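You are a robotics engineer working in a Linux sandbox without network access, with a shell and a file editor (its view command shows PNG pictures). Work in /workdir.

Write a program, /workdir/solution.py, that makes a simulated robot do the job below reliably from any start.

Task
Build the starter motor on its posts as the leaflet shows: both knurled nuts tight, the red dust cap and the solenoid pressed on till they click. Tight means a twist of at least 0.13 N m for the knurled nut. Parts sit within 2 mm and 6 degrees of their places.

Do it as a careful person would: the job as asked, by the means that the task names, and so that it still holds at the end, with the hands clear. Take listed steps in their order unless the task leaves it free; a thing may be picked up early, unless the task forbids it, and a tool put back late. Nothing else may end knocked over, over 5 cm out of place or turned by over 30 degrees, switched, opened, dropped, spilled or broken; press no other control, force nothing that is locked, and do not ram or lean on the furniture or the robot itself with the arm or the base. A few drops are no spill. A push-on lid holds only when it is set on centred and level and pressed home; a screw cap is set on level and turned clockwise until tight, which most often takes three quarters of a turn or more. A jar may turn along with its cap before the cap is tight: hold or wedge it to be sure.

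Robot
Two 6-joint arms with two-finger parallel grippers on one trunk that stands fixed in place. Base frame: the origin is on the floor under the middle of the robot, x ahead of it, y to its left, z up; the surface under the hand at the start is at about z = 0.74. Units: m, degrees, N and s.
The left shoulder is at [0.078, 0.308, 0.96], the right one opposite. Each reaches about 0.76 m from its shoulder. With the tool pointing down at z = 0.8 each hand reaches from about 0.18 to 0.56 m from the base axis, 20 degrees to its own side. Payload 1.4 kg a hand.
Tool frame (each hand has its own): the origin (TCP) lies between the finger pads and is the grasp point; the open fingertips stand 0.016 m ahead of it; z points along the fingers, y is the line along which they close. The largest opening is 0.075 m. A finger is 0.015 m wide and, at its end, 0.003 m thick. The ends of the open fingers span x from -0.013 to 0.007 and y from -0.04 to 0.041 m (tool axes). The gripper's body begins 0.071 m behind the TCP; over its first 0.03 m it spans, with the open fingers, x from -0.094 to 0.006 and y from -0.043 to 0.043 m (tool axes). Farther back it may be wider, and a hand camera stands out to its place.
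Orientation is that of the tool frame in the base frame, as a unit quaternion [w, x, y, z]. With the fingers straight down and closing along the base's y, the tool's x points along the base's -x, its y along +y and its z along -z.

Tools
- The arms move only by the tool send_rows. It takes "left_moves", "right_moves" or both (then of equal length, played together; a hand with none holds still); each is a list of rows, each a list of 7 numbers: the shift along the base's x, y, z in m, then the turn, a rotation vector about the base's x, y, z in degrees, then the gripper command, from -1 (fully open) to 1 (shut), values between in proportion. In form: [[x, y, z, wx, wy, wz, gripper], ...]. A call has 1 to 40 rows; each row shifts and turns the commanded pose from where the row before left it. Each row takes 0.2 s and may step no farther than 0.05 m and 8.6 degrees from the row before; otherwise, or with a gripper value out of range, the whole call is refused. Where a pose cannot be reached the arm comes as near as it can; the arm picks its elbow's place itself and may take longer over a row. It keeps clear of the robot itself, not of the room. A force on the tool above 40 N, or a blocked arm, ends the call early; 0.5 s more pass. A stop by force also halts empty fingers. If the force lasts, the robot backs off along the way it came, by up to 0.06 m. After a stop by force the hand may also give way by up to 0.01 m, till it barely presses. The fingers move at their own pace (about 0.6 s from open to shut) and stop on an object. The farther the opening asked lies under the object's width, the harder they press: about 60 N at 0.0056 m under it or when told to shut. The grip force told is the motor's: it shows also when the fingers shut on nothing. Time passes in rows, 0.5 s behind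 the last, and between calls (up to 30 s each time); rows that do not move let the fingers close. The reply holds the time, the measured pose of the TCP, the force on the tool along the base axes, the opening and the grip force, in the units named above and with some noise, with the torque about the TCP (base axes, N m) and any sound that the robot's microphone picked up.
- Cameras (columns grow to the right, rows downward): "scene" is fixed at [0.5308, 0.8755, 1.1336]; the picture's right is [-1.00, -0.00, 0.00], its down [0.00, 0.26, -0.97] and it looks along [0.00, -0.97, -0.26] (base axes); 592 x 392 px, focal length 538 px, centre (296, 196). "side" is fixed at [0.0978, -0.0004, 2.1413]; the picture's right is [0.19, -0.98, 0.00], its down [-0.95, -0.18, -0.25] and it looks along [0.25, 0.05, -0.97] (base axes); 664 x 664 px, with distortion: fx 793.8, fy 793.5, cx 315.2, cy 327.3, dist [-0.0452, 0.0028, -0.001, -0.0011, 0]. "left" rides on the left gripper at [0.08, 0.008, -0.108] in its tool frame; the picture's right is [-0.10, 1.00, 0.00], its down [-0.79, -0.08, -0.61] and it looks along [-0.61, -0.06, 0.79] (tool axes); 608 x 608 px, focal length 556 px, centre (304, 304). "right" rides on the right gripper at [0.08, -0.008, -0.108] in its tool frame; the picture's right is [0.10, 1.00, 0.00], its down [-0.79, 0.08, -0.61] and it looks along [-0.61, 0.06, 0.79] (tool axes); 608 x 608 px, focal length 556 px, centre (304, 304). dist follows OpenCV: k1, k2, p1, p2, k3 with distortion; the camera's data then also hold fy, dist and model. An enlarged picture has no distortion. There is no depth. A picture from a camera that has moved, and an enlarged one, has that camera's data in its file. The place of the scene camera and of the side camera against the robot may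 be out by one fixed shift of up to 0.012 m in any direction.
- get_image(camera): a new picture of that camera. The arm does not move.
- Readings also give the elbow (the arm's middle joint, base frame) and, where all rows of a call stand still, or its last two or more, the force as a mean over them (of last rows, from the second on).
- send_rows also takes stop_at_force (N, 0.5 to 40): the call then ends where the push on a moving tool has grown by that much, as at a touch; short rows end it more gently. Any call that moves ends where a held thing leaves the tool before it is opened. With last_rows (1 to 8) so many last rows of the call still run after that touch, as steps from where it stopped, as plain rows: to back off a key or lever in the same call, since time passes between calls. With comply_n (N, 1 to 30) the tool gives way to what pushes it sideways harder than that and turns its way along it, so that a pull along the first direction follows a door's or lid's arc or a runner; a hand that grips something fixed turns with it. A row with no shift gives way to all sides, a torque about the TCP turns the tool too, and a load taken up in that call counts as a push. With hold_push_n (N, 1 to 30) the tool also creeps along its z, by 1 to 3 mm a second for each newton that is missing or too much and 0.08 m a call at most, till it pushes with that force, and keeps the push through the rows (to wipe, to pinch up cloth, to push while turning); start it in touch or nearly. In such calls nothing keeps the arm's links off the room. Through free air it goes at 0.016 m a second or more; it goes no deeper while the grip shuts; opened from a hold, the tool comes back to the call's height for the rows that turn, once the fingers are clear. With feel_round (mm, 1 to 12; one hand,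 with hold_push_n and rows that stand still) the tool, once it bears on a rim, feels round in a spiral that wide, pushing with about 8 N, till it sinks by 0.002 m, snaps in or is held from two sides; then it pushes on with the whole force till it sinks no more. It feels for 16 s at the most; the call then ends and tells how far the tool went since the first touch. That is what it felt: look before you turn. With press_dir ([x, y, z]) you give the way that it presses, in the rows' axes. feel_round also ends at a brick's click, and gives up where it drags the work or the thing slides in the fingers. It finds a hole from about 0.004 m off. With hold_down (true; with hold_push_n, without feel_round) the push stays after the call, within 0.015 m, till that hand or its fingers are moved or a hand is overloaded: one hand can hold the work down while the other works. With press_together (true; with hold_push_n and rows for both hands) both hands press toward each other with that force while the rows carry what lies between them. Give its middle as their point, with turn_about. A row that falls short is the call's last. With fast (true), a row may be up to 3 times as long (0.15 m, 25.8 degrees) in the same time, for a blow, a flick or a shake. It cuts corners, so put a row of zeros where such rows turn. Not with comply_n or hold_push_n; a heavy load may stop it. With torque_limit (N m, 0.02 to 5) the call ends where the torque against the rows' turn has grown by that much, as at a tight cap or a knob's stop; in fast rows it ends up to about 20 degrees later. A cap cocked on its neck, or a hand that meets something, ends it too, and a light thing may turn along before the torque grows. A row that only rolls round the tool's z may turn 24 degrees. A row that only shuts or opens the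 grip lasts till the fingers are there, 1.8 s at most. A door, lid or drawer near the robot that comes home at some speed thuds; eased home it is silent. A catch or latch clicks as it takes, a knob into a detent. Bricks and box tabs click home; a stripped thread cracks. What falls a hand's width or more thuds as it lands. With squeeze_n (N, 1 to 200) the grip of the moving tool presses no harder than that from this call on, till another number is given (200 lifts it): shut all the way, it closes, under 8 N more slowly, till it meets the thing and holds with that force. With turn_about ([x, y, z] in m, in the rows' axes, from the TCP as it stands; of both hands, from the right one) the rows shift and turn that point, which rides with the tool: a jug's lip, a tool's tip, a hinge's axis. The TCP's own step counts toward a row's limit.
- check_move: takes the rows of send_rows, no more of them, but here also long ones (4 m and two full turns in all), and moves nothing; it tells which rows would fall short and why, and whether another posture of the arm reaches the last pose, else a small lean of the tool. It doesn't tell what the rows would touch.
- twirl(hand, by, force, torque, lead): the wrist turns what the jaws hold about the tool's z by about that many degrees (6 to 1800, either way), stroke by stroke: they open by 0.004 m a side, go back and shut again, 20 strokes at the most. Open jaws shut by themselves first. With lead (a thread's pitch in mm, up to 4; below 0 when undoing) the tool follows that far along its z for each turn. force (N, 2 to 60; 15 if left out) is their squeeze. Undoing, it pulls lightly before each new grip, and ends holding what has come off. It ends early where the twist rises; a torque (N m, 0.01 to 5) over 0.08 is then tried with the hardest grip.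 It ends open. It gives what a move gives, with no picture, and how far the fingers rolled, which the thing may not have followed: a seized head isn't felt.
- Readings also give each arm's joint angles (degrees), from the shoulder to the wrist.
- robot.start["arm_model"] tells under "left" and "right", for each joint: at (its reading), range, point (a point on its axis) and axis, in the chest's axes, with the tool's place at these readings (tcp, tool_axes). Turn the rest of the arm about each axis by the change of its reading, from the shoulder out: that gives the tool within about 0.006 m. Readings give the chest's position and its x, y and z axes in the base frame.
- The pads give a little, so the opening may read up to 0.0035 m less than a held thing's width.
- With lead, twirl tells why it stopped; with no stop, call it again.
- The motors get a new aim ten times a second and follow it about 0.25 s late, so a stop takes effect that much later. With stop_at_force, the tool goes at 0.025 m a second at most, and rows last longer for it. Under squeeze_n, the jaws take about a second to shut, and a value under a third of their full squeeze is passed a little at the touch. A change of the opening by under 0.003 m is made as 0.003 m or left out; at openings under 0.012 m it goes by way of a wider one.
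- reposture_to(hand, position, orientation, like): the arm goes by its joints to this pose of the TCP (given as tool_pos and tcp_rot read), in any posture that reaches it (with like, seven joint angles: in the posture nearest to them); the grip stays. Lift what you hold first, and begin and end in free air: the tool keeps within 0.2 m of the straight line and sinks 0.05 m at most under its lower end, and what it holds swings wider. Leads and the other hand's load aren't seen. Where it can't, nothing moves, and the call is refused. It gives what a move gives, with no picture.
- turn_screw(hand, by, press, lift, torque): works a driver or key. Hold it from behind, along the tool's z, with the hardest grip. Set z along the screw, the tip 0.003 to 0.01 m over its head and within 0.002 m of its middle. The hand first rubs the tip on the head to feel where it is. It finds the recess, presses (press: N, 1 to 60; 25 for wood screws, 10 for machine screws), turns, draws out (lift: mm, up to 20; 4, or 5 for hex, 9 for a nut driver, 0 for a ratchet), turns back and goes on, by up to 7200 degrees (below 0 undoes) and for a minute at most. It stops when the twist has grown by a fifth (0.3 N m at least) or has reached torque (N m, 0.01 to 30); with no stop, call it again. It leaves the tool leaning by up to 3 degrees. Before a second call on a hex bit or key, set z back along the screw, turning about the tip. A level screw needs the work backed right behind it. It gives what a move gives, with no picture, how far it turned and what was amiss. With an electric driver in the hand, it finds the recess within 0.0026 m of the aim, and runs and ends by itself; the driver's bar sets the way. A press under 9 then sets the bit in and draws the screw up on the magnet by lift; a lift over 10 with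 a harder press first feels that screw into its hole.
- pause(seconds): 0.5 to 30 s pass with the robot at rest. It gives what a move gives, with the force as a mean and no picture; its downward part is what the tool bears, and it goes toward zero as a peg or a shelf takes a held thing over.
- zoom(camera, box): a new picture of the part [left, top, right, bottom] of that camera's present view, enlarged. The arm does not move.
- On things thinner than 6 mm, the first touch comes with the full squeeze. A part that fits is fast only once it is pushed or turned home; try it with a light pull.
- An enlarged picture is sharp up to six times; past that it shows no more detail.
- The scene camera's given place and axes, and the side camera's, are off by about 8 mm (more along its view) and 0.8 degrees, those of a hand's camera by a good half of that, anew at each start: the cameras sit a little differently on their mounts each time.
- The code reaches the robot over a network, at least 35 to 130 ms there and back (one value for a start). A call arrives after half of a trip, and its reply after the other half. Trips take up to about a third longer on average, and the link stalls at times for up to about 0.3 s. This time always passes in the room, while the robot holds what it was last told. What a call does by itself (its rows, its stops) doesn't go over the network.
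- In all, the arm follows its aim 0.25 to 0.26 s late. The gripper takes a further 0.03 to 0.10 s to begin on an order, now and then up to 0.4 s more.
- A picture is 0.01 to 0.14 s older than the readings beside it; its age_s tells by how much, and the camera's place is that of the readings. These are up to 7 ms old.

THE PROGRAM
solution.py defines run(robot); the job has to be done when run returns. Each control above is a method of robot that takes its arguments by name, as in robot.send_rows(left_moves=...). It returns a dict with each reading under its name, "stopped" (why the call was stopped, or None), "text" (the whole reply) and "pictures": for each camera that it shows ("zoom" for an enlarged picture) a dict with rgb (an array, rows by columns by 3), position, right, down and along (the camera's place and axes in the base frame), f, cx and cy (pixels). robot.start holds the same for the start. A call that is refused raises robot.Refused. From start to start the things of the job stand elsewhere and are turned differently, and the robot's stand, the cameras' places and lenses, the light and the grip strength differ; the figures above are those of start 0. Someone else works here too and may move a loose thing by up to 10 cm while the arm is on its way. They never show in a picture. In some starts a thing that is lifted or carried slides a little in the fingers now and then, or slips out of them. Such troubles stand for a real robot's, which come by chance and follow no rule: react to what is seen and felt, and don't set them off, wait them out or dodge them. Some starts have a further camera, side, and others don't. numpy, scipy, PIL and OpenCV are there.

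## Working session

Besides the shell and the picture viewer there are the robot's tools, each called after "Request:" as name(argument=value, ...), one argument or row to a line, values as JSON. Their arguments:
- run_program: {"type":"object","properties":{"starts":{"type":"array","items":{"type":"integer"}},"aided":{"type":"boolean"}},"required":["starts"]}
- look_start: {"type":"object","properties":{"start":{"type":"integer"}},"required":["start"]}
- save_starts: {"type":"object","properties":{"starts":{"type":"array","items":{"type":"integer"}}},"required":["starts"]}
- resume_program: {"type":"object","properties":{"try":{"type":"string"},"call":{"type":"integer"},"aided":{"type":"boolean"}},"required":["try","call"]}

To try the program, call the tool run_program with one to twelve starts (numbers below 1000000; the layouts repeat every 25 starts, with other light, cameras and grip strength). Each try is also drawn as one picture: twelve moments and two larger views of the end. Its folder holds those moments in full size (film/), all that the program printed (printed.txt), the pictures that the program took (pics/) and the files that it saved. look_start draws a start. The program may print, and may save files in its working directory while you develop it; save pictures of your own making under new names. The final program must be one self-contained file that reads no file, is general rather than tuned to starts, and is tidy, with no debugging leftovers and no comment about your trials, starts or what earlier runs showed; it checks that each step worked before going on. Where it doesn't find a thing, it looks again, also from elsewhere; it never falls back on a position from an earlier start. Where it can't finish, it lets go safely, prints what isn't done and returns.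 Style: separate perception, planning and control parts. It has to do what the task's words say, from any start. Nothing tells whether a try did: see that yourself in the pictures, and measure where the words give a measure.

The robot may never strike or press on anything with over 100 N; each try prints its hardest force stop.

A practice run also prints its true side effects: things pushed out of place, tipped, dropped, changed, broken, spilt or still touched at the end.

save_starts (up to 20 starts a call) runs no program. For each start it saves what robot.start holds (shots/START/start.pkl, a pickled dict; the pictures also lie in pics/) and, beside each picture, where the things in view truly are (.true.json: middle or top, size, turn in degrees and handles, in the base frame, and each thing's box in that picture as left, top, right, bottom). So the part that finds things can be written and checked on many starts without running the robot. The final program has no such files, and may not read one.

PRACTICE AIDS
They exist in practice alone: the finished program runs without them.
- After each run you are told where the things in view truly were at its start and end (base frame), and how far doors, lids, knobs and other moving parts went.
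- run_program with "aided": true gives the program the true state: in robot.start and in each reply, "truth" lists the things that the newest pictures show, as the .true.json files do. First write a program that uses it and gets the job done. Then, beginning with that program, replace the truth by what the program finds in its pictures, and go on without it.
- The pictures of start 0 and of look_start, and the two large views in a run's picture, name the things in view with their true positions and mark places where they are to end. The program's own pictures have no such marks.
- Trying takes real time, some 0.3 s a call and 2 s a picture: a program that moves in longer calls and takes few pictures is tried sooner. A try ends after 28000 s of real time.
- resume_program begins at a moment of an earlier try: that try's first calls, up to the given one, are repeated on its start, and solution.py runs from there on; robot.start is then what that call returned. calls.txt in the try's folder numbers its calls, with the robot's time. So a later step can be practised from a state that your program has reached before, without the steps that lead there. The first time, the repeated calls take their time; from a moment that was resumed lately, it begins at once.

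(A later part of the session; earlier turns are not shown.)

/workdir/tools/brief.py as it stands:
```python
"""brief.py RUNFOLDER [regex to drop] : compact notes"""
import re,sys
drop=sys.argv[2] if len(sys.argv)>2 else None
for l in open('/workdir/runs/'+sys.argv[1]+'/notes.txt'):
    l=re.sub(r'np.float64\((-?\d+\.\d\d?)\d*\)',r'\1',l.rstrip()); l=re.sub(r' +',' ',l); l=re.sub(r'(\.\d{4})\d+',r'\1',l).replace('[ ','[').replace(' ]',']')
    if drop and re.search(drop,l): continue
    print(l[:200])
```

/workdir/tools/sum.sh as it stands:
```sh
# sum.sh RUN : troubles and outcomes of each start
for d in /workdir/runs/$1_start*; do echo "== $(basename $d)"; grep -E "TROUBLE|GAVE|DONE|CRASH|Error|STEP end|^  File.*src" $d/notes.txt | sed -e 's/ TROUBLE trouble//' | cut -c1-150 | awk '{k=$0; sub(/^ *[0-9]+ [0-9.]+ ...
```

Request:
run_program(
  starts=[38,41,42,43,44,47,48,39,31,33,36,112],
)

```text
start 38: the program ran to its end; ended at 1664 s after 1011 calls; force stops 0; side effects: none; picture: runs/041_start38/film.png
truly, at the start (base frame, m): pinion drive middle [0.637, -0.039, 0.761], turned 151.0 degrees; shift fork middle [0.287, 0.053, 0.753], turned 122.0 degrees; ring gear middle [0.3, 0.383, 0.757], turned -5.0 degrees; planet carrier middle [0.65, -0.164, 0.773], turned -32.0 degrees; planet gear middle [0.371, 0.24, 0.756], turned -90.0 degrees; planet gear middle [0.521, 0.135, 0.756], turned -11.0 degrees; planet gear middle [0.314, 0.139, 0.756], turned -163.0 degrees; gear cover plate middle [0.346, -0.049, 0.758], turned 100.0 degrees; starter armature middle [0.597, 0.128, 0.803], turned 114.0 degrees; field frame middle [0.629, 0.328, 0.786], turned -70.0 degrees; brush plate middle [0.454, 0.225, 0.759], turned -90.0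 degrees; end bracket middle [0.472, 0.329, 0.764], turned -157.0 degrees; solenoid plunger middle [0.363, -0.24, 0.762], turned 167.0 degrees; return spring middle [0.53, 0.019, 0.763], turned 0.0 degrees; knurled nut middle [0.276, 0.275, 0.746], turned 91.0 degrees; knurled nut middle [0.406, -0.184, 0.758], turned 82.0 degrees
truly, at the end (base frame, m): pinion drive middle [0.427, 0.105, 0.785], turned -150.0 degrees; shift fork middle [0.427, 0.078, 0.807], turned -91.0 degrees; ring gear middle [0.427, 0.105, 0.817], turned 158.0 degrees; planet carrier middle [0.427, 0.105, 0.79], turned 30.0 degrees; planet gear middle [0.44, 0.105, 0.819], turned 120.0 degrees; planet gear middle [0.42, 0.117, 0.819], turned -39.0 degrees; planet gear middle [0.42, 0.094, 0.819], turned 65.0 degrees; gear cover plate middle [0.427, 0.105, 0.83], turned 150.0 degrees; starter armature middle [0.427, 0.105, 0.866], turned 117.0 degrees; field frame middle [0.427, 0.105, 0.856], turned -92.0 degrees; brush plate middle [0.427, 0.105, 0.899], turned 180.0 degrees; end bracket middle [0.427, 0.105, 0.91], turned 89.0 degrees; solenoid plunger middle [0.426, 0.047, 0.829], turned -133.0 degrees; return spring middle [0.427, 0.047, 0.852], turned 28.0 degrees; knurled nut middle [0.389, 0.105, 0.917], turned 15.0 degrees; knurled nut middle [0.465, 0.105, 0.918], turned 93.0 degrees

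start 41: the program ran to its end; ended at 1770 s after 1049 calls; force stops 0; side effects: none; picture: runs/041_start41/film.png
truly, at the start (base frame, m): pinion drive middle [0.478, 0.121, 0.773], turned 86.0 degrees; shift fork middle [0.569, 0.149, 0.756], turned 0.0 degrees; ring gear middle [0.269, 0.402, 0.75], turned 92.0 degrees; planet carrier middle [0.234, -0.123, 0.773], turned 5.0 degrees; planet gear middle [0.328, -0.005, 0.756], turned -1.0 degrees; planet gear middle [0.398, -0.131, 0.756], turned -36.0 degrees; planet gear middle [0.601, -0.02, 0.744], turned -165.0 degrees; gear cover plate middle [0.256, 0.13, 0.758], turned 10.0 degrees; starter armature middle [0.263, 0.045, 0.803], turned -144.0 degrees; field frame middle [0.521, 0.329, 0.792], turned 56.0 degrees; brush plate middle [0.404, 0.225, 0.759], turned -90.0 degrees; end bracket middle [0.392, 0.357, 0.764], turned -136.0 degrees; solenoid plunger middle [0.231, -0.209, 0.762], turned -103.0 degrees; return spring middle [0.528, -0.22, 0.751], turned -96.0 degrees; knurled nut middle [0.297, -0.229, 0.746], turned 43.0 degrees; knurled nut middle [0.371, -0.09, 0.758], turned -65.0 degrees
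truly, at the end (base frame, m): pinion drive middle [0.377, 0.105, 0.785], turned -74.0 degrees; shift fork middle [0.378, 0.077, 0.807], turned -89.0 degrees; ring gear middle [0.377, 0.105, 0.817], turned 148.0 degrees; planet carrier middle [0.377, 0.105, 0.79], turned 28.0 degrees; planet gear middle [0.391, 0.105, 0.819], turned 19.0 degrees; planet gear middle [0.371, 0.117, 0.819], turned -37.0 degrees; planet gear middle [0.37, 0.093, 0.819], turned 144.0 degrees; gear cover plate middle [0.377, 0.104, 0.83], turned -118.0 degrees; starter armature middle [0.378, 0.104, 0.866], turned -87.0 degrees; field frame middle [0.378, 0.105, 0.856], turned -89.0 degrees; brush plate middle [0.377, 0.104, 0.899], turned -90.0 degrees; end bracket middle [0.377, 0.104, 0.91], turned -90.0 degrees; solenoid plunger middle [0.378, 0.047, 0.829], turned 178.0 degrees; return spring middle [0.378, 0.047, 0.852], turned -47.0 degrees; knurled nut middle [0.415, 0.105, 0.918], turned 64.0 degrees; knurled nut middle [0.339, 0.105, 0.917], turned -96.0 degrees

start 42: the program ran to its end; ended at 601 s after 325 calls; force stops 0; side effects: none; picture: runs/041_start42/film.png
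truly, at the start (base frame, m): pinion drive middle [0.507, -0.236, 0.761], turned -142.0 degrees; shift fork middle [0.508, 0.075, 0.76], turned -134.0 degrees; ring gear middle [0.247, 0.135, 0.76], turned 154.0 degrees; planet carrier middle [0.562, 0.206, 0.773], turned 115.0 degrees; planet gear middle [0.41, -0.132, 0.756], turned 37.0 degrees; planet gear middle [0.592, -0.138, 0.744], turned 9.0 degrees; planet gear middle [0.35, -0.092, 0.756], turned -54.0 degrees; gear cover plate middle [0.27, 0.423, 0.746], turned -130.0 degrees; starter armature middle [0.303, 0.247, 0.803], turned -78.0 degrees; field frame middle [0.537, 0.316, 0.792], turned -157.0 degrees; brush plate middle [0.433, 0.203, 0.759], turned -96.0 degrees; end bracket middle [0.428, 0.396, 0.752], turned -80.0 degrees; solenoid plunger middle [0.585, 0.026, 0.762], turned 136.0 degrees; return spring middle [0.232, -0.072, 0.751], turned -121.0 degrees; knurled nut middle [0.269, -0.043, 0.758], turned 58.0 degrees; knurled nut middle [0.225, 0.207, 0.746], turned -106.0 degrees
truly, at the end (base frame, m): pinion drive middle [0.377, 0.105, 0.785], turned -69.0 degrees; shift fork middle [0.377, 0.078, 0.807], turned -89.0 degrees; ring gear middle [0.377, 0.105, 0.817], turned -61.0 degrees; planet carrier middle [0.377, 0.105, 0.79], turned 151.0 degrees; planet gear middle [0.396, -0.122, 0.756], turned 40.0 degrees; planet gear middle [0.592, -0.138, 0.744], turned 9.0 degrees; planet gear middle [0.39, 0.105, 0.819], turned -157.0 degrees; gear cover plate middle [0.27, 0.423, 0.746], turned -130.0 degrees; starter armature middle [0.303, 0.247, 0.803], turned -78.0 degrees; field frame middle [0.537, 0.316, 0.792], turned -157.0 degrees; brush plate middle [0.433, 0.203, 0.759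], turned -96.0 degrees; end bracket middle [0.428, 0.396, 0.752], turned -80.0 degrees; solenoid plunger middle [0.585, 0.026, 0.762], turned 136.0 degrees; return spring middle [0.232, -0.072, 0.751], turned -121.0 degrees; knurled nut middle [0.269, -0.043, 0.758], turned 58.0 degrees; knurled nut middle [0.225, 0.207, 0.746], turned -106.0 degrees

start 43: the program ran to its end; ended at 1089 s after 493 calls; force stops 0; side effects: none; picture: runs/041_start43/film.png
truly, at the start (base frame, m): pinion drive middle [0.576, -0.208, 0.761], turned -88.0 degrees; shift fork middle [0.579, -0.017, 0.752], turned -34.0 degrees; ring gear middle [0.422, 0.317, 0.75], turned -90.0 degrees; planet carrier middle [0.507, 0.106, 0.785], turned 91.0 degrees; planet gear middle [0.461, -0.184, 0.756], turned -46.0 degrees; planet gear middle [0.574, -0.315, 0.744], turned -153.0 degrees; planet gear middle [0.228, -0.086, 0.744], turned -20.0 degrees; gear cover plate middle [0.288, 0.084, 0.758], turned 19.0 degrees; starter armature middle [0.569, 0.066, 0.791], turned -4.0 degrees; field frame middle [0.583, 0.275, 0.78], turned -150.0 degrees; brush plate middle [0.404, 0.125, 0.759], turned -90.0 degrees; end bracket middle [0.397, 0.218, 0.764], turned -90.0 degrees; solenoid plunger middle [0.506, -0.251, 0.774], turned -143.0 degrees; return spring middle [0.337, -0.284, 0.763], turned 24.0 degrees; knurled nut middle [0.626, -0.098, 0.746], turned -179.0 degrees; knurled nut middle [0.297, -0.324, 0.746], turned -31.0 degrees
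truly, at the end (base frame, m): pinion drive middle [0.376, 0.005, 0.785], turned -58.0 degrees; shift fork middle [0.377, -0.023, 0.807], turned -90.0 degrees; ring gear middle [0.376, 0.005, 0.817], turned 36.0 degrees; planet carrier middle [0.532, 0.103, 0.758], turned 94.0 degrees; planet gear middle [0.461, -0.184, 0.756], turned -46.0 degrees; planet gear middle [0.574, -0.315, 0.744], turned -153.0 degrees; planet gear middle [0.228, -0.086, 0.744], turned -20.0 degrees; gear cover plate middle [0.288, 0.084, 0.758], turned 19.0 degrees; starter armature middle [0.569, 0.066, 0.791], turned -4.0 degrees; field frame middle [0.583, 0.275, 0.78], turned -150.0 degrees; brush plate middle [0.404, 0.125, 0.759], turned -90.0 degrees; end bracket middle [0.397, 0.218, 0.764], turned -90.0 degrees; solenoid plunger middle [0.506, -0.251, 0.774], turned -143.0 degrees; return spring middle [0.337, -0.284, 0.763], turned 24.0 degrees; knurled nut middle [0.626, -0.098, 0.746], turned -179.0 degrees; knurled nut middle [0.297, -0.324, 0.746], turned -31.0 degrees

start 44: the program ran to its end; ended at 1979 s after 1394 calls; force stops 0; side effects: none; picture: runs/041_start44/film.png
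truly, at the start (base frame, m): pinion drive middle [0.633, -0.072, 0.761], turned 130.0 degrees; shift fork middle [0.569, 0.035, 0.76], turned 174.0 degrees; ring gear middle [0.28, 0.27, 0.756], turned 151.0 degrees; planet carrier middle [0.643, 0.188, 0.773], turned 94.0 degrees; planet gear middle [0.638, -0.169, 0.744], turned 138.0 degrees; planet gear middle [0.284, -0.108, 0.744], turned -158.0 degrees; planet gear middle [0.281, 0.115, 0.744], turned -178.0 degrees; gear cover plate middle [0.353, -0.083, 0.758], turned 170.0 degrees; starter armature middle [0.51, 0.351, 0.791], turned -179.0 degrees; field frame middle [0.569, 0.115, 0.792], turned 100.0 degrees; brush plate middle [0.408, 0.139, 0.759], turned -101.0 degrees; end bracket middle [0.447, 0.268, 0.764], turned -90.0 degrees; solenoid plunger middle [0.632, -0.214, 0.762], turned 78.0 degrees; return spring middle [0.36, -0.263, 0.751], turned -6.0 degrees; knurled nut middle [0.386, -0.23, 0.758], turned 1.0 degrees; knurled nut middle [0.265, 0.184, 0.746], turned -132.0 degrees
truly, at the end (base frame, m): pinion drive middle [0.427, 0.055, 0.785], turned -134.0 degrees; shift fork middle [0.427, 0.028, 0.807], turned -90.0 degrees; ring gear middle [0.427, 0.055, 0.817], turned -6.0 degrees; planet carrier middle [0.427, 0.055, 0.79], turned 29.0 degrees; planet gear middle [0.421, 0.067, 0.819], turned -78.0 degrees; planet gear middle [0.42, 0.044, 0.819], turned -91.0 degrees; planet gear middle [0.44, 0.055, 0.819], turned 64.0 degrees; gear cover plate middle [0.427, 0.055, 0.83], turned -139.0 degrees; starter armature middle [0.427, 0.055, 0.866], turned 153.0 degrees; field frame middle [0.427, 0.056, 0.856], turned -90.0 degrees; brush plate middle [0.427, 0.055, 0.899],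 turned -90.0 degrees; end bracket middle [0.427, 0.055, 0.91], turned -90.0 degrees; solenoid plunger middle [0.427, -0.003, 0.829], turned 108.0 degrees; return spring middle [0.427, -0.003, 0.852], turned 53.0 degrees; knurled nut middle [0.465, 0.055, 0.918], turned 19.0 degrees; knurled nut middle [0.389, 0.055, 0.917], turned 143.0 degrees

start 47: the program ran to its end; ended at 1044 s after 493 calls; force stops 0; side effects: st nose tipped; st armature on the floor; picture: runs/041_start47/film.png
truly, at the start (base frame, m): pinion drive middle [0.424, -0.181, 0.773], turned 47.0 degrees; shift fork middle [0.575, 0.258, 0.76], turned -160.0 degrees; ring gear middle [0.346, 0.273, 0.762], turned -73.0 degrees; planet carrier middle [0.275, -0.049, 0.773], turned -66.0 degrees; planet gear middle [0.6, -0.225, 0.744], turned -99.0 degrees; planet gear middle [0.542, 0.195, 0.756], turned -125.0 degrees; planet gear middle [0.31, -0.226, 0.744], turned 102.0 degrees; gear cover plate middle [0.297, 0.052, 0.757], turned -116.0 degrees; starter armature middle [0.319, 0.153, 0.803], turned 80.0 degrees; field frame middle [0.656, 0.364, 0.77], turned 110.0 degrees; brush plate middle [0.438, 0.257, 0.759], turned -60.0 degrees; end bracket middle [0.445, 0.391, 0.758], turned 31.0 degrees; solenoid plunger middle [0.484, -0.164, 0.774], turned -159.0 degrees; return spring middle [0.323, -0.181, 0.763], turned 160.0 degrees; knurled nut middle [0.273, -0.141, 0.746], turned -47.0 degrees; knurled nut middle [0.263, 0.121, 0.746], turned 167.0 degrees
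truly, at the end (base frame, m): pinion drive middle [0.279, -0.372, 0.767], turned 49.0 degrees; shift fork middle [0.581, 0.18, 0.76], turned -161.0 degrees; ring gear middle [0.352, 0.208, 0.762], turned -76.0 degrees; planet carrier middle [0.275, -0.049, 0.773], turned -66.0 degrees; planet gear middle [0.6, -0.225, 0.744], turned -99.0 degrees; planet gear middle [0.545, 0.123, 0.756], turned -127.0 degrees; planet gear middle [0.309, -0.261, 0.744], turned 91.0 degrees; gear cover plate middle [0.278, 0.011, 0.751], turned 163.0 degrees; starter armature middle [0.984, 2.764, 0.021], turned 88.0 degrees; field frame middle [0.656, 0.364, 0.77], turned 110.0 degrees; brush plate middle [0.443, 0.188, 0.759], turned -62.0 degrees; end bracket middle [0.444, 0.385, 0.752], turned 28.0 degrees; solenoid plunger middle [0.474, -0.234, 0.774], turned -161.0 degrees; return spring middle [0.312, -0.244, 0.763], turned 158.0 degrees; knurled nut middle [0.273, -0.141, 0.746], turned -47.0 degrees; dust cap middle [0.331, -0.116, 0.758], turned 125.0 degrees

start 48: the program ran to its end; ended at 1787 s after 1020 calls; force stops 0; side effects: none; picture: runs/041_start48/film.png
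truly, at the start (base frame, m): pinion drive middle [0.209, -0.015, 0.773], turned -96.0 degrees; shift fork middle [0.471, -0.092, 0.76], turned -67.0 degrees; ring gear middle [0.205, 0.281, 0.762], turned 114.0 degrees; planet carrier middle [0.513, -0.233, 0.773], turned -159.0 degrees; planet gear middle [0.276, -0.293, 0.744], turned 125.0 degrees; planet gear middle [0.421, 0.156, 0.756], turned -126.0 degrees; planet gear middle [0.461, 0.02, 0.756], turned 164.0 degrees; gear cover plate middle [0.534, 0.158, 0.746], turned -15.0 degrees; starter armature middle [0.342, 0.346, 0.791], turned -58.0 degrees; field frame middle [0.53, 0.353, 0.77], turned -41.0 degrees; brush plate middle [0.354, 0.175, 0.759], turned -90.0 degrees; end bracket middle [0.362, 0.265, 0.764], turned -88.0 degrees; solenoid plunger middle [0.222, 0.159, 0.774], turned 73.0 degrees; return spring middle [0.181, -0.062, 0.751], turned 150.0 degrees; knurled nut middle [0.481, -0.173, 0.758], turned 62.0 degrees; knurled nut middle [0.274, -0.128, 0.758], turned 24.0 degrees
truly, at the end (base frame, m): pinion drive middle [0.327, 0.055, 0.785], turned 177.0 degrees; shift fork middle [0.327, 0.028, 0.807], turned -90.0 degrees; ring gear middle [0.327, 0.055, 0.817], turned 32.0 degrees; planet carrier middle [0.327, 0.055, 0.79], turned -90.0 degrees; planet gear middle [0.32, 0.044, 0.819], turned 52.0 degrees; planet gear middle [0.32, 0.067, 0.819], turned 6.0 degrees; planet gear middle [0.34, 0.055, 0.819], turned -4.0 degrees; gear cover plate middle [0.327, 0.055, 0.83], turned 19.0 degrees; starter armature middle [0.327, 0.055, 0.866], turned -120.0 degrees; field frame middle [0.327, 0.055, 0.856], turned -92.0 degrees; brush plate middle [0.327, 0.054, 0.899], turned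 -90.0 degrees; end bracket middle [0.327, 0.055, 0.91], turned -90.0 degrees; solenoid plunger middle [0.327, -0.003, 0.829], turned -47.0 degrees; return spring middle [0.181, -0.062, 0.751], turned 150.0 degrees; knurled nut middle [0.365, 0.055, 0.918], turned 66.0 degrees; knurled nut middle [0.289, 0.055, 0.917], turned 8.0 degrees

start 39: the program ran to its end; ended at 917 s after 621 calls; force stops 0; side effects: none; picture: runs/041_start39/film.png
truly, at the start (base frame, m): pinion drive middle [0.587, -0.008, 0.773], turned -81.0 degrees; shift fork middle [0.537, 0.079, 0.76], turned 85.0 degrees; ring gear middle [0.631, 0.275, 0.75], turned -85.0 degrees; planet carrier middle [0.622, -0.149, 0.773], turned -59.0 degrees; planet gear middle [0.638, -0.072, 0.744], turned 168.0 degrees; planet gear middle [0.276, 0.005, 0.744], turned -175.0 degrees; planet gear middle [0.412, -0.115, 0.756], turned 114.0 degrees; gear cover plate middle [0.303, 0.225, 0.758], turned 111.0 degrees; starter armature middle [0.478, 0.412, 0.791], turned -55.0 degrees; field frame middle [0.593, 0.195, 0.792], turned 98.0 degrees; brush plate middle [0.401, 0.239, 0.759], turned -68.0 degrees; end bracket middle [0.339, 0.371, 0.763], turned 45.0 degrees; solenoid plunger middle [0.52, -0.083, 0.774], turned -64.0 degrees; return spring middle [0.335, 0.119, 0.763], turned 123.0 degrees; knurled nut middle [0.275, -0.082, 0.746], turned 27.0 degrees; knurled nut middle [0.319, 0.044, 0.758], turned -117.0 degrees
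truly, at the end (base frame, m): pinion drive middle [0.427, 0.106, 0.785], turned -33.0 degrees; shift fork middle [0.427, 0.076, 0.807], turned -91.0 degrees; ring gear middle [0.448, 0.068, 0.826], turned 73.0 degrees; planet carrier middle [0.448, 0.068, 0.799], turned -36.0 degrees; planet gear middle [0.638, -0.072, 0.744], turned 168.0 degrees; planet gear middle [0.35, 0.282, 0.756], turned 98.0 degrees; planet gear middle [0.412, -0.115, 0.756], turned 114.0 degrees; gear cover plate middle [0.303, 0.225, 0.758], turned 111.0 degrees; starter armature middle [0.478, 0.412, 0.791], turned -55.0 degrees; field frame middle [0.593, 0.195, 0.792], turned 98.0 degrees; brush plate middle [0.401, 0.239, 0.759], turned -68.0 degrees; end bracket middle [0.339, 0.372, 0.762], turned 45.0 degrees; solenoid plunger middle [0.52, -0.083, 0.774], turned -64.0 degrees; return spring middle [0.335, 0.119, 0.763], turned 123.0 degrees; knurled nut middle [0.275, -0.082, 0.746], turned 27.0 degrees; knurled nut middle [0.319, 0.044, 0.758], turned -117.0 degrees

start 31: the program ran to its end; ended at 1811 s after 1145 calls; force stops 0; side effects: none; picture: runs/041_start31/film.png
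truly, at the start (base frame, m): pinion drive middle [0.323, 0.106, 0.773], turned 101.0 degrees; shift fork middle [0.598, 0.141, 0.76], turned -89.0 degrees; ring gear middle [0.313, 0.412, 0.75], turned -41.0 degrees; planet carrier middle [0.469, -0.218, 0.753], turned -149.0 degrees; planet gear middle [0.336, 0.162, 0.756], turned -157.0 degrees; planet gear middle [0.532, 0.049, 0.756], turned 87.0 degrees; planet gear middle [0.397, -0.141, 0.756], turned -29.0 degrees; gear cover plate middle [0.377, 0.293, 0.758], turned -161.0 degrees; starter armature middle [0.434, -0.019, 0.803], turned 15.0 degrees; field frame middle [0.271, 0.32, 0.786], turned 128.0 degrees; brush plate middle [0.454, 0.225, 0.759], turned -90.0 degrees; end bracket middle [0.607, 0.27, 0.763], turned -142.0 degrees; solenoid plunger middle [0.652, -0.138, 0.762], turned 80.0 degrees; return spring middle [0.373, 0.177, 0.763], turned 157.0 degrees; knurled nut middle [0.565, -0.147, 0.758], turned 163.0 degrees; knurled nut middle [0.324, -0.2, 0.748], turned -4.0 degrees
truly, at the end (base frame, m): pinion drive middle [0.427, 0.105, 0.785], turned -94.0 degrees; shift fork middle [0.427, 0.077, 0.807], turned -89.0 degrees; ring gear middle [0.427, 0.105, 0.817], turned -15.0 degrees; planet carrier middle [0.427, 0.105, 0.79], turned 30.0 degrees; planet gear middle [0.44, 0.105, 0.819], turned -128.0 degrees; planet gear middle [0.42, 0.116, 0.819], turned 73.0 degrees; planet gear middle [0.42, 0.093, 0.819], turned -54.0 degrees; gear cover plate middle [0.427, 0.105, 0.83], turned 139.0 degrees; starter armature middle [0.427, 0.105, 0.866], turned 67.0 degrees; field frame middle [0.427, 0.105, 0.856], turned -88.0 degrees; brush plate middle [0.428, 0.105, 0.899], turned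 -90.0 degrees; end bracket middle [0.427, 0.104, 0.91], turned -90.0 degrees; solenoid plunger middle [0.427, 0.047, 0.829], turned 120.0 degrees; return spring middle [0.427, 0.046, 0.852], turned 122.0 degrees; knurled nut middle [0.465, 0.105, 0.918], turned 166.0 degrees; knurled nut middle [0.389, 0.105, 0.917], turned 142.0 degrees

start 33: the program ran to its end; ended at 1810 s after 1318 calls; force stops 0; side effects: none; picture: runs/041_start33/film.png
truly, at the start (base frame, m): pinion drive middle [0.537, 0.0, 0.773], turned -62.0 degrees; shift fork middle [0.58, 0.062, 0.76], turned 14.0 degrees; ring gear middle [0.273, 0.147, 0.75], turned 156.0 degrees; planet carrier middle [0.623, -0.067, 0.773], turned 60.0 degrees; planet gear middle [0.553, -0.135, 0.756], turned -137.0 degrees; planet gear middle [0.508, 0.163, 0.756], turned 175.0 degrees; planet gear middle [0.48, -0.151, 0.756], turned -130.0 degrees; gear cover plate middle [0.634, 0.264, 0.746], turned 66.0 degrees; starter armature middle [0.565, 0.151, 0.803], turned 159.0 degrees; field frame middle [0.494, 0.345, 0.786], turned 179.0 degrees; brush plate middle [0.42, 0.177, 0.759], turned -172.0 degrees; end bracket middle [0.401, 0.321, 0.762], turned -100.0 degrees; solenoid plunger middle [0.263, -0.078, 0.762], turned -137.0 degrees; return spring middle [0.391, -0.1, 0.763], turned -136.0 degrees; knurled nut middle [0.593, -0.324, 0.746], turned 111.0 degrees; knurled nut middle [0.641, -0.192, 0.746], turned -7.0 degrees
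truly, at the end (base frame, m): pinion drive middle [0.427, 0.055, 0.785], turned -69.0 degrees; shift fork middle [0.427, 0.027, 0.807], turned -90.0 degrees; ring gear middle [0.427, 0.055, 0.817], turned -125.0 degrees; planet carrier middle [0.427, 0.055, 0.79], turned -93.0 degrees; planet gear middle [0.42, 0.043, 0.819], turned -120.0 degrees; planet gear middle [0.421, 0.067, 0.819], turned -173.0 degrees; planet gear middle [0.441, 0.054, 0.819], turned -66.0 degrees; gear cover plate middle [0.427, 0.055, 0.83], turned -24.0 degrees; starter armature middle [0.427, 0.055, 0.866], turned 156.0 degrees; field frame middle [0.428, 0.055, 0.856], turned -89.0 degrees; brush plate middle [0.428, 0.055, 0.899], turned 180.0 degrees; end bracket middle [0.427, 0.054, 0.91], turned 89.0 degrees; solenoid plunger middle [0.426, -0.003, 0.829], turned -170.0 degrees; return spring middle [0.427, -0.003, 0.852], turned -111.0 degrees; knurled nut middle [0.465, 0.055, 0.918], turned 120.0 degrees; knurled nut middle [0.389, 0.055, 0.917], turned -35.0 degrees

start 36: the program ran to its end; ended at 1691 s after 948 calls; force stops 0; side effects: none; picture: runs/041_start36/film.png
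truly, at the start (base frame, m): pinion drive middle [0.62, 0.011, 0.761], turned 60.0 degrees; shift fork middle [0.316, -0.089, 0.76], turned -118.0 degrees; ring gear middle [0.34, 0.206, 0.762], turned 61.0 degrees; planet carrier middle [0.543, -0.044, 0.785], turned 72.0 degrees; planet gear middle [0.277, 0.045, 0.744], turned -5.0 degrees; planet gear middle [0.277, -0.315, 0.744], turned 89.0 degrees; planet gear middle [0.348, -0.243, 0.756], turned -8.0 degrees; gear cover plate middle [0.361, 0.088, 0.758], turned 13.0 degrees; starter armature middle [0.521, 0.253, 0.791], turned -79.0 degrees; field frame middle [0.621, 0.199, 0.786], turned 54.0 degrees; brush plate middle [0.454, 0.075, 0.759], turned -90.0 degrees; end bracket middle [0.447, 0.168, 0.764], turned -90.0 degrees; solenoid plunger middle [0.524, 0.035, 0.774], turned -162.0 degrees; return spring middle [0.281, -0.203, 0.751], turned -172.0 degrees; knurled nut middle [0.448, -0.176, 0.758], turned 55.0 degrees; knurled nut middle [0.6, -0.261, 0.758], turned -36.0 degrees
truly, at the end (base frame, m): pinion drive middle [0.431, -0.047, 0.785], turned 19.0 degrees; shift fork middle [0.431, -0.075, 0.807], turned -88.0 degrees; ring gear middle [0.431, -0.048, 0.817], turned -136.0 degrees; planet carrier middle [0.431, -0.048, 0.79], turned 29.0 degrees; planet gear middle [0.424, -0.035, 0.819], turned 62.0 degrees; planet gear middle [0.424, -0.059, 0.819], turned 38.0 degrees; planet gear middle [0.444, -0.048, 0.819], turned -69.0 degrees; gear cover plate middle [0.431, -0.047, 0.83], turned -46.0 degrees; starter armature middle [0.431, -0.047, 0.866], turned -95.0 degrees; field frame middle [0.431, -0.048, 0.856], turned -92.0 degrees; brush plate middle [0.43, -0.047, 0.899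], turned -90.0 degrees; end bracket middle [0.431, -0.047, 0.91], turned -89.0 degrees; solenoid plunger middle [0.527, 0.034, 0.774], turned -161.0 degrees; return spring middle [0.281, -0.203, 0.751], turned -172.0 degrees; knurled nut middle [0.454, -0.178, 0.758], turned 56.0 degrees; knurled nut middle [0.607, -0.261, 0.758], turned -35.0 degrees

start 112: the program ran to its end; ended at 1647 s after 1121 calls; force stops 0; side effects: none; picture: runs/041_start112/film.png
truly, at the start (base frame, m): pinion drive middle [0.624, 0.023, 0.761], turned -26.0 degrees; shift fork middle [0.6, 0.102, 0.76], turned 170.0 degrees; ring gear middle [0.332, 0.312, 0.762], turned 48.0 degrees; planet carrier middle [0.458, -0.085, 0.785], turned -14.0 degrees; planet gear middle [0.65, -0.07, 0.744], turned -172.0 degrees; planet gear middle [0.577, 0.041, 0.756], turned 63.0 degrees; planet gear middle [0.276, -0.086, 0.744], turned 23.0 degrees; gear cover plate middle [0.637, 0.171, 0.746], turned -16.0 degrees; starter armature middle [0.29, 0.138, 0.791], turned 11.0 degrees; field frame middle [0.552, 0.268, 0.792], turned -90.0 degrees; brush plate middle [0.395, 0.151, 0.759], turned -155.0 degrees; end bracket middle [0.438, 0.314, 0.764], turned -174.0 degrees; solenoid plunger middle [0.304, -0.274, 0.762], turned -178.0 degrees; return spring middle [0.563, -0.14, 0.763], turned -96.0 degrees; knurled nut middle [0.508, -0.102, 0.758], turned -40.0 degrees; knurled nut middle [0.276, -0.179, 0.746], turned 28.0 degrees
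truly, at the end (base frame, m): pinion drive middle [0.427, 0.055, 0.785], turned 28.0 degrees; shift fork middle [0.427, 0.027, 0.807], turned -90.0 degrees; ring gear middle [0.427, 0.055, 0.817], turned -167.0 degrees; planet carrier middle [0.427, 0.055, 0.79], turned 28.0 degrees; planet gear middle [0.421, 0.067, 0.819], turned -43.0 degrees; planet gear middle [0.42, 0.044, 0.819], turned 9.0 degrees; planet gear middle [0.441, 0.054, 0.819], turned 151.0 degrees; starter armature middle [0.427, 0.055, 0.866], turned 24.0 degrees; field frame middle [0.427, 0.055, 0.856], turned -88.0 degrees; brush plate middle [0.427, 0.055, 0.899], turned 90.0 degrees; end bracket middle [0.427, 0.054, 0.91], turned 90.0 degrees; solenoid plunger middle [0.427, -0.003, 0.829], turned 121.0 degrees; return spring middle [0.427, -0.003, 0.852], turned -58.0 degrees; knurled nut middle [0.389, 0.055, 0.917], turned -74.0 degrees; knurled nut middle [0.465, 0.055, 0.918], turned 52.0 degrees; dust cap middle [0.427, 0.054, 0.919], turned 47.0 degrees
```

```bash
cd /workdir && bash tools/sum.sh 041
```

```text
== 041_start112
128 416.1 the planet gear lies otherwise than was planned for
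   (x2)
410 1060.1 the dust cap is not where it was
DONE
STEP end call 1121 t 1647 real 4410 in calls 3648 cpu 316 MB 375
== 041_start31
 83 194.0 the grip has missed the pinion drive
   (x2)
 93 228.0 a move was cut short
 98 252.3 the pinion drive has left the hand
107 288.2 the grip has missed the pinion drive
113 334.6 the pinion drive has shifted in the hand
227 639.8 the planet gear lies otherwise than was planned for
317 903.0 the field frame has shifted in the hand
322 929.4 the field frame lies otherwise than was planned for
513 1626.8 the return spring has shifted in the hand
535 1725.8 the hand has met something
   (x2)
DONE
STEP end call 1145 t 1811 real 4270 in calls 3551 cpu 305 MB 373
== 041_start33
117 307.0 the planet carrier is not where it was
132 381.3 the planet carrier has shifted in the hand
147 454.9 the grip has missed the planet gear
283 641.8 the planet gear does not catch its pin
   (x2)
684 1749.8 the solenoid lies otherwise than was planned for
DONE
STEP end call 1318 t 1810 real 5079 in calls 4333 cpu 313 MB 356
== 041_start36
148 421.0 the planet gear lies otherwise than was planned for
   (x3)
329 991.6 the end bracket can't be found
342 1072.7 the end bracket can't be gripped where it seems to lie
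367 1191.4 the end bracket can't be found
380 1267.6 the end bracket can't be gripped where it seems to lie
405 1379.0 the end bracket can't be found
   (x5)
GAVE UP the end bracket could not be put in its place ['fit the end bracket']
STEP end call 948 t 1691 real 3242 in calls 2395 cpu 423 MB 405
== 041_start38
 92 216.7 there is no clear way
   (x6)
175 539.8 the planet gear lies too deep in the hand
180 562.5 the planet gear lies otherwise than was planned for
   (x3)
278 909.3 the grip has missed the brush plate
365 1182.2 the hand has met something
471 1562.8 the solenoid lies otherwise than was planned for
DONE
STEP end call 1011 t 1664 real 4256 in calls 3495 cpu 331 MB 359
== 041_start39
124 404.9 the planet gear lies too deep in the hand
257 619.7 the planet gear does not catch its pin
   (x2)
313 721.5 the hand has met something
   (x2)
363 868.2 the planet gear lies too deep in the hand
368 907.0 the planet gear lies otherwise than was planned for
GAVE UP the planet gear could not be put in its place ['fit the planet gear']
STEP end call 621 t 917 real 2803 in calls 2201 cpu 219 MB 343
== 041_start41
186 530.0 the planet gear lies otherwise than was planned for
   (x3)
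259 876.4 the field frame lies otherwise than was planned for
294 998.1 the brush plate is not where it was
454 1596.7 the solenoid lies otherwise than was planned for
462 1629.6 the hand has met something
467 1655.9 a move was cut short
470 1659.5 the solenoid lies otherwise than was planned for
   (x2)
476 1679.8 the solenoid is not where it was
DONE
STEP end call 1049 t 1770 real 4303 in calls 3572 cpu 317 MB 343
== 041_start42
109 293.9 the planet gear lies otherwise than was planned for
116 327.0 the planet gear lies too deep in the hand
146 425.9 the planet gear is not where it was
155 451.4 the planet gear lies otherwise than was planned for
   (x2)
161 467.6 the planet gear is not where it was
   (x2)
178 523.3 the planet gear lies otherwise than was planned for
   (x3)
187 548.0 the planet gear is not where it was
200 594.5 the grip has missed the planet gear
GAVE UP the planet gear could not be put in its place ['fit the planet gear']
STEP end call 325 t 601 real 1120 in calls 655 cpu 150 MB 345
== 041_start43
 66 134.7 the grip has missed the pinion drive
   (x2)
126 370.4 the grip has missed the planet carrier
129 379.2 the planet carrier is not where it was
142 419.4 the planet carrier can't be gripped where it seems to lie
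167 538.1 the planet carrier can't be found
180 614.1 the planet carrier can't be gripped where it seems to lie
205 735.0 the planet carrier can't be found
   (x2)
231 876.8 the planet carrier can't be gripped where it seems to lie
256 993.2 the planet carrier can't be found
269 1064.0 the planet carrier can't be gripped where it seems to lie
GAVE UP the planet carrier could not be put in its place ['fit the planet carrier']
STEP end call 493 t 1089 real 1811 in calls 956 cpu 336 MB 371
== 041_start44
 66 136.4 the grip has missed the pinion drive
130 388.9 the planet gear is not where it was
228 550.7 the planet gear does not catch its pin
   (x2)
626 1462.1 the hand has met something
   (x2)
733 1912.3 a move was cut short
DONE
STEP end call 1394 t 1979 real 5443 in calls 4673 cpu 347 MB 365
== 041_start47
101 303.2 the pinion drive is not where it was
126 403.0 the pinion drive can't be found
141 493.3 the pinion drive is not where it was
166 597.7 the pinion drive can't be found
   (x3)
206 830.2 the pinion drive is not where it was
230 945.0 the pinion drive can't be found
245 1032.3 the pinion drive is not where it was
GAVE UP the pinion drive could not be put in its place ['fit the pinion drive']
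STEP end call 493 t 1044 real 1944 in calls 1166 cpu 312 MB 387
== 041_start48
150 434.6 the planet gear lies otherwise than was planned for
390 1264.1 the return spring is not where it was
400 1292.0 the return spring can't be gripped where it seems to lie
415 1342.4 the return spring is not where it was
   (x2)
441 1432.6 the return spring can't be gripped where it seems to lie
   (x3)
510 1716.5 the return spring is not where it was
524 1762.7 the return spring can't be gripped where it seems to lie
   (x2)
GAVE UP the return spring could not be put in its place ['fit the return spring']
STEP end call 1019 t 1787 real 3860 in calls 3087 cpu 338 MB 351
```

```bash
cd /workdir && python3 tools/brief.py 041_start47 | sed -n 1,125p | cut -c1-170 | awk 'NR>28'; cat runs/041_start47/printed.txt | head
```

```text
 29 74.2 board hand left score [0.83] n [128] moved [0.59 0.62 0.23 0.1 0.01 0.19]
 30 74.2 candidate kind field frame merit 0.34 credit 0.7 at [653.44 361.73 768.23] score [0.8 0.71 0.63] n [309 519 586]
 31 74.2 candidate kind armature merit 0.43 credit 0.7 at [315.5 150.85 803.94] score [0.64 0.74 0.73] n [403 425 315]
 32 74.2 candidate kind dust cap merit 0.53 credit 0.8 at [332.63 -55. 757.15] score [0.83 0.8 0.78] n [208 218 231]
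 33 74.2 candidate kind solenoid merit 0.27 credit 0.44 at [595.01 -45.44 772.75] score [0.51 0.45 0.45] n [402 341 390]
 34 74.2 candidate kind solenoid merit 0.25 credit 0.73 at [570.22 -46.86 772.57] score [0.72 0.83 0.64] n [490 493 502]
 35 74.2 candidate kind ring gear merit 0.47 credit 0.75 at [342.92 271.5 761.35] score [0.77 0.69 0.78] n [605 595 539]
 36 74.2 candidate kind brush plate merit 0.42 credit 0.7 at [435.1 255.28 758.77] score [0.74 0.76 0.73] n [496 493 342]
 37 74.2 candidate kind end bracket merit 0.34 credit 0.82 at [443.03 389.1 757.58] score [0.85 0.8 0.81] n [675 680 670]
 38 74.2 candidate kind gear cover plate merit 0.36 credit 0.85 at [293.57 49.53 755.33] score [0.89 0.78 0.86] n [416 325 223]
 39 74.2 candidate kind pinion drive merit 0.39 credit 0.81 at [419.94 -183.65 772.54] score [0.72 0.85 0.85] n [392 395 393]
 40 74.2 candidate kind planet carrier merit 0.2 credit 0.65 at [270.37 -51.63 772.65] score [0.65 0.65] n [437 418]
 41 74.2 candidate kind solenoid plunger merit 0.38 credit 0.67 at [479.94 -166.13 773.95] score [0.65 0.74 0.62] n [235 223 224]
 42 74.2 candidate kind shift fork merit 0.35 credit 0.78 at [571.83 255.36 759.75] score [0.79 0.81 0.76] n [199 169 208]
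 43 74.2 candidate kind knurled nut merit 0.45 credit 0.9 at [259.42 118.35 746.7] score [0.87 0.98 0.88] n [115 92 123]
 44 74.2 candidate kind knurled nut merit 0.43 credit 0.79 at [268.99 -143.58 746.26] score [0.8 0.79 0.77] n [231 230 221]
 45 74.2 candidate kind knurled nut merit 0.16 credit 0.31 at [265.49 -148.52 749.59] score [0.41 0.21 0.62] n [107 189 227]
 46 74.2 candidate kind knurled nut merit 0.15 credit 0.2 at [263.25 124.69 749.35] score [0.3 0.23 0.18] n [112 208 129]
 47 74.2 candidate kind planet gear merit 0.47 credit 0.85 at [539.28 193.7 755.83] score [0.9 0.77 0.87] n [104 104 104]
 48 74.2 candidate kind planet gear merit 0.45 credit 0.85 at [595.87 -228.02 743.59] score [0.79 0.93 0.83] n [108 95 103]
 49 74.2 candidate kind planet gear merit 0.45 credit 0.79 at [305.72 -227.93 745.56] score [0.67 0.77 0.95] n [109 108 104]
 50 74.2 candidate kind planet gear merit 0.3 credit 0.62 at [320.78 -183.33 761.21] score [0.57 0.52 0.77] n [104 104 104]
 51 74.2 candidate kind return spring merit 0.41 credit 0.69 at [319.08 -182.86 762.07] score [0.58 0.66 0.81] n [111 112 112]
 52 74.2 candidate kind return spring merit 0.28 credit 0.4 at [538.46 190.71 757.46] score [0.41 0.4 0.55] n [111 112 112]
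 53 74.2 candidate kind return spring merit 0.26 credit 0.4 at [597.47 -226.09 745.92] score [0.33 0.39 0.65] n [112 111 94]
 54 74.2 found missing [] doubtful [('field frame', 0.7)]
 55 108.9 candidate kind field frame merit 0.36 credit 0.81 at [652.96 361.51 768.09] score [0.81 0.83 0.79] n [406 388 341]
 56 108.9 found missing [] doubtful [('field frame', 0.81)]
 57 122.3 candidate kind field frame merit 0.36 credit 0.85 at [653.24 360.7 769.42] score [0.92 0.81 0.83] n [324 377 410]
 58 122.3 found missing [] doubtful []
FOUND dust cap 0.80 [333 -55 758] t0, armature 0.70 [315 151 803] t0, ring gear 0.75 [343 271 762] t0, solenoid 0.73 [570 -47 773] t90, brush plate 0.70 [435 255 759] t0,
STEP s0 call 51 t 122 real 369 in calls 111 cpu 61 MB 387
 59 122.3 == kind pinion drive hand right cost 2.7 tilt 60.0 lift 0.0130 direct True
 60 132.9 locate score [0.51] n [328] moved [2.25 2.36 0.35 -2.03 3.14 0.1] paint 0.69
 61 135.6 at grip miss [-0.19 0.33 -0.41 0.28 -0.66 -0.05]
 62 137.3 shut width 0.0213 miss [-2.52 -0.46 -2.21 0.16 -0.22 -0.07]
 63 157.8 load score [0.7 0.81] n [315 331] anchors [0.76 0.82] moved [-0.59 -0.51 1.38 3.92 0.64 -0.19]
 64 157.8 miss miss [-0.82 3.94 -8.55 -3.82 -0.63 0.48] foot [1.53 -3.39 51.55]
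 65 163.7 load score [0.65 0.84] n [259 301] anchors [0.73 0.81] moved [0.01 -0.17 -0.09 -0.13 -0.03 -0.05]
 66 163.7 miss miss [1.29 1.32 2.24 -1.51 0.18 2.08] foot [-0.6 -0.76 40.76]
 67 166.1 load score [0.66 0.85] n [264 302] anchors [0.74 0.81] moved [-0.03 0.08 -0.01 0.1 0.09 -0.07]
 68 166.1 miss miss [-0.63 -0.13 -0.35 -1.73 0.14 2.39] foot [1.32 0.7 43.35]
 69 167.6 swing foot [-0.49 0.06 37.93] strain [-0.01 0.07 0.03 0.03 0.05 -0.09]
 70 168.6 swing foot [-0.39 0.24 36.81] strain [-0.05 0.02 0.03 0.22 0.05 -0.11]
 71 170.1 down foot [0.58 0.15 26.51] strain [-0.06 0.21 0.16 -0.12 -0.01 -0.7]
 72 171.1 swing foot [0.57 0.14 26.42] strain [-0.06 0.32 0.16 -0.11 -0.01 -0.7]
 73 172.1 swing foot [0.53 0.25 26.16] strain [-0.06 0.4 0.14 -0.01 -0.01 -0.8]
 74 173.0 swing foot [0.5 0.61 25.6] strain [-0.07 0.4 0.18 0.1 0.02 -0.89]
 75 175.2 after score [0.7 0.33] n [95 247] moved [2.52 -6.55 6.68 -6.61 -1.76 1.89] anchors [0.45 0.66] paint 0.58
 76 181.4 motor score [0.1] n [687] moved [7.51 -36.87 0. 0. -0. -14.83]
 77 196.1 motor score [0.13] n [415] moved [-4.35 111.03 -0.01 -0. -0. -6.23]
 78 196.1 after score [0.06 0.23] n [219 171] moved [0.46 -0.26 0.2 -1.77 0.07 -0.06] anchors [0.08 0.09] paint 0.22
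 79 210.0 candidate kind pinion drive merit 0.18 credit 0.18 at [471.78 36.88 773.03] score [0.29] n [185]
 80 210.0 candidate kind pinion drive merit 0.12 credit 0.22 at [281.76 0.64 761.65] score [0.24] n [364]
 81 210.0 candidate kind pinion drive merit 0.09 credit 0.08 at [281.48 -13.86 760.73] score [0.22] n [318]
 82 210.0 found missing ['pinion drive'] doubtful []
 83 218.9 candidate kind pinion drive merit 0.07 credit 0.09 at [281.05 -19.66 762.71] score [0.31 0.15 0.4] n [281 267 174]
 84 218.9 found missing ['pinion drive'] doubtful []
 85 234.1 candidate kind pinion drive merit 0.07 credit 0.09 at [281.05 -19.66 762.71] score [0.31 0.15 0.4] n [281 267 174]
 86 234.1 found missing ['pinion drive'] doubtful []
FOUND
 87 269.5 candidate kind pinion drive merit 0.16 credit 0.4 at [560.98 -140.61 770.48] score [0.37 0.5 0.33] n [353 313 288]
 88 269.5 candidate kind pinion drive merit 0.15 credit 0.19 at [281.01 9.94 757.88] score [0.3 0.3 0.29] n [292 254 187]
 89 269.5 candidate kind pinion drive merit 0.13 credit 0.06 at [549.74 -145.9 770.06] score [0.43 0.2 0.28] n [280 306 321]
 90 269.5 found missing [] doubtful [('pinion drive', 0.4)]
 91 279.2 candidate kind pinion drive merit 0.18 credit 0.39 at [562.6 -135.15 771.03] score [0.39 0.4 0.38] n [287 295 354]
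 92 279.2 candidate kind pinion drive merit 0.15 credit 0.19 at [281.01 9.94 757.88] score [0.3 0.3 0.29] n [292 254 187]
 93 279.2 candidate kind pinion drive merit 0.14 credit 0.19 at [577.15 -153.52 770.6] score [0.26 0.21 0.3] n [305 271 306]
 94 279.2 found missing [] doubtful [('pinion drive', 0.39)]
 95 289.3 candidate kind pinion drive merit 0.18 credit 0.39 at [561.6 -135.91 770.86] score [0.36 0.39 0.42] n [334 252 357]
 96 289.3 candidate kind pinion drive merit 0.17 credit 0.2 at [588.23 -137.28 770.33] score [0.26 0.32 0.25] n [269 306 243]
 97 289.3 candidate kind pinion drive merit 0.15 credit 0.19 at [281.01 9.94 757.88] score [0.3 0.3 0.29] n [292 254 187]
 98 289.3 found missing [] doubtful []
FOUND pinion drive 0.39 [562 -136 770] t90
 99 289.3 == kind pinion drive hand right cost 1.8 tilt 110.0 lift 0.0 direct False
100 303.2 locate score [0.29] n [279] moved [-7.82 1.14 0.07 -0.01 0.48 0.32] paint 0.27
101 303.2 TROUBLE trouble the pinion drive is not where it was
102 317.8 candidate kind pinion drive merit 0.19 credit 0.14 at [548.13 -139.38 770.31] score [0.35 0.41 0.44] n [301 304 290]
103 317.8 candidate kind pinion drive merit 0.11 credit 0.1 at [549.16 -149.24 770.38] score [0.3 0.24 0.27] n [309 294 305]
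104 317.8 candidate kind pinion drive merit 0.09 credit 0.15 at [583.04 -156.02 769.58] score [0.21 0.16 0.23] n [305 307 304]
105 317.8 found missing ['pinion drive'] doubtful []
106 328.3 candidate kind pinion drive merit 0.19 credit 0.22 at [565.47 -137.1 769.98] score [0.43 0.28 0.31] n [362 340 356]
107 328.3 candidate kind pinion drive merit 0.12 credit 0.3 at [564.41 -127.52 771.27] score [0.4 0.29 0.27] n [354 344 325]
108 328.3 candidate kind pinion drive merit 0.11 credit 0.17 at [581.98 -150.35 770.01] score [0.18 0.29 0.15] n [309 314 320]
109 328.3 found missing ['pinion drive'] doubtful []
110 336.8 candidate kind pinion drive merit 0.19 credit 0.22 at [565.47 -137.1 769.98] score [0.43 0.28 0.31] n [362 340 356]
111 336.8 candidate kind pinion drive merit 0.14 credit 0.26 at [577.42 -136.64 769.78] score [0.45 0.22 0.33] n [360 340 358]
112 336.8 candidate kind pinion drive merit 0.11 credit 0.13 at [577.69 -150.54 769.84] score [0.24 0.2 0.11] n [308 318 311]
113 336.8 found missing ['pinion drive'] doubtful []
FOUND
114 369.0 candidate kind pinion drive merit 0.21 credit 0.15 at [545.95 -138.84 769.85] score [0.37 0.41 0.33] n [308 267 295]
115 369.0 candidate kind pinion drive merit 0.15 credit 0.36 at [565.97 -131.68 770.82] score [0.33 0.45 0.29] n [341 359 320]
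116 369.0 candidate kind pinion drive merit 0.12 credit 0.08 at [281.18 9.55 764.37] score [0.25 0.24 0.31] n [273 276 251]
117 369.0 found missing ['pinion drive'] doubtful []
118 384.1 candidate kind pinion drive merit 0.21 credit 0.16 at [546.44 -137.51 770.27] score [0.38 0.42 0.41] n [304 269 292]
119 384.1 candidate kind pinion drive merit 0.15 credit 0.36 at [565.97 -131.68 770.82] score [0.33 0.45 0.29] n [341 359 320]
120 384.1 candidate kind pinion drive merit 0.12 credit 0.08 at [281.18 9.55 764.37] score [0.25 0.24 0.31] n [273 276 251]
```

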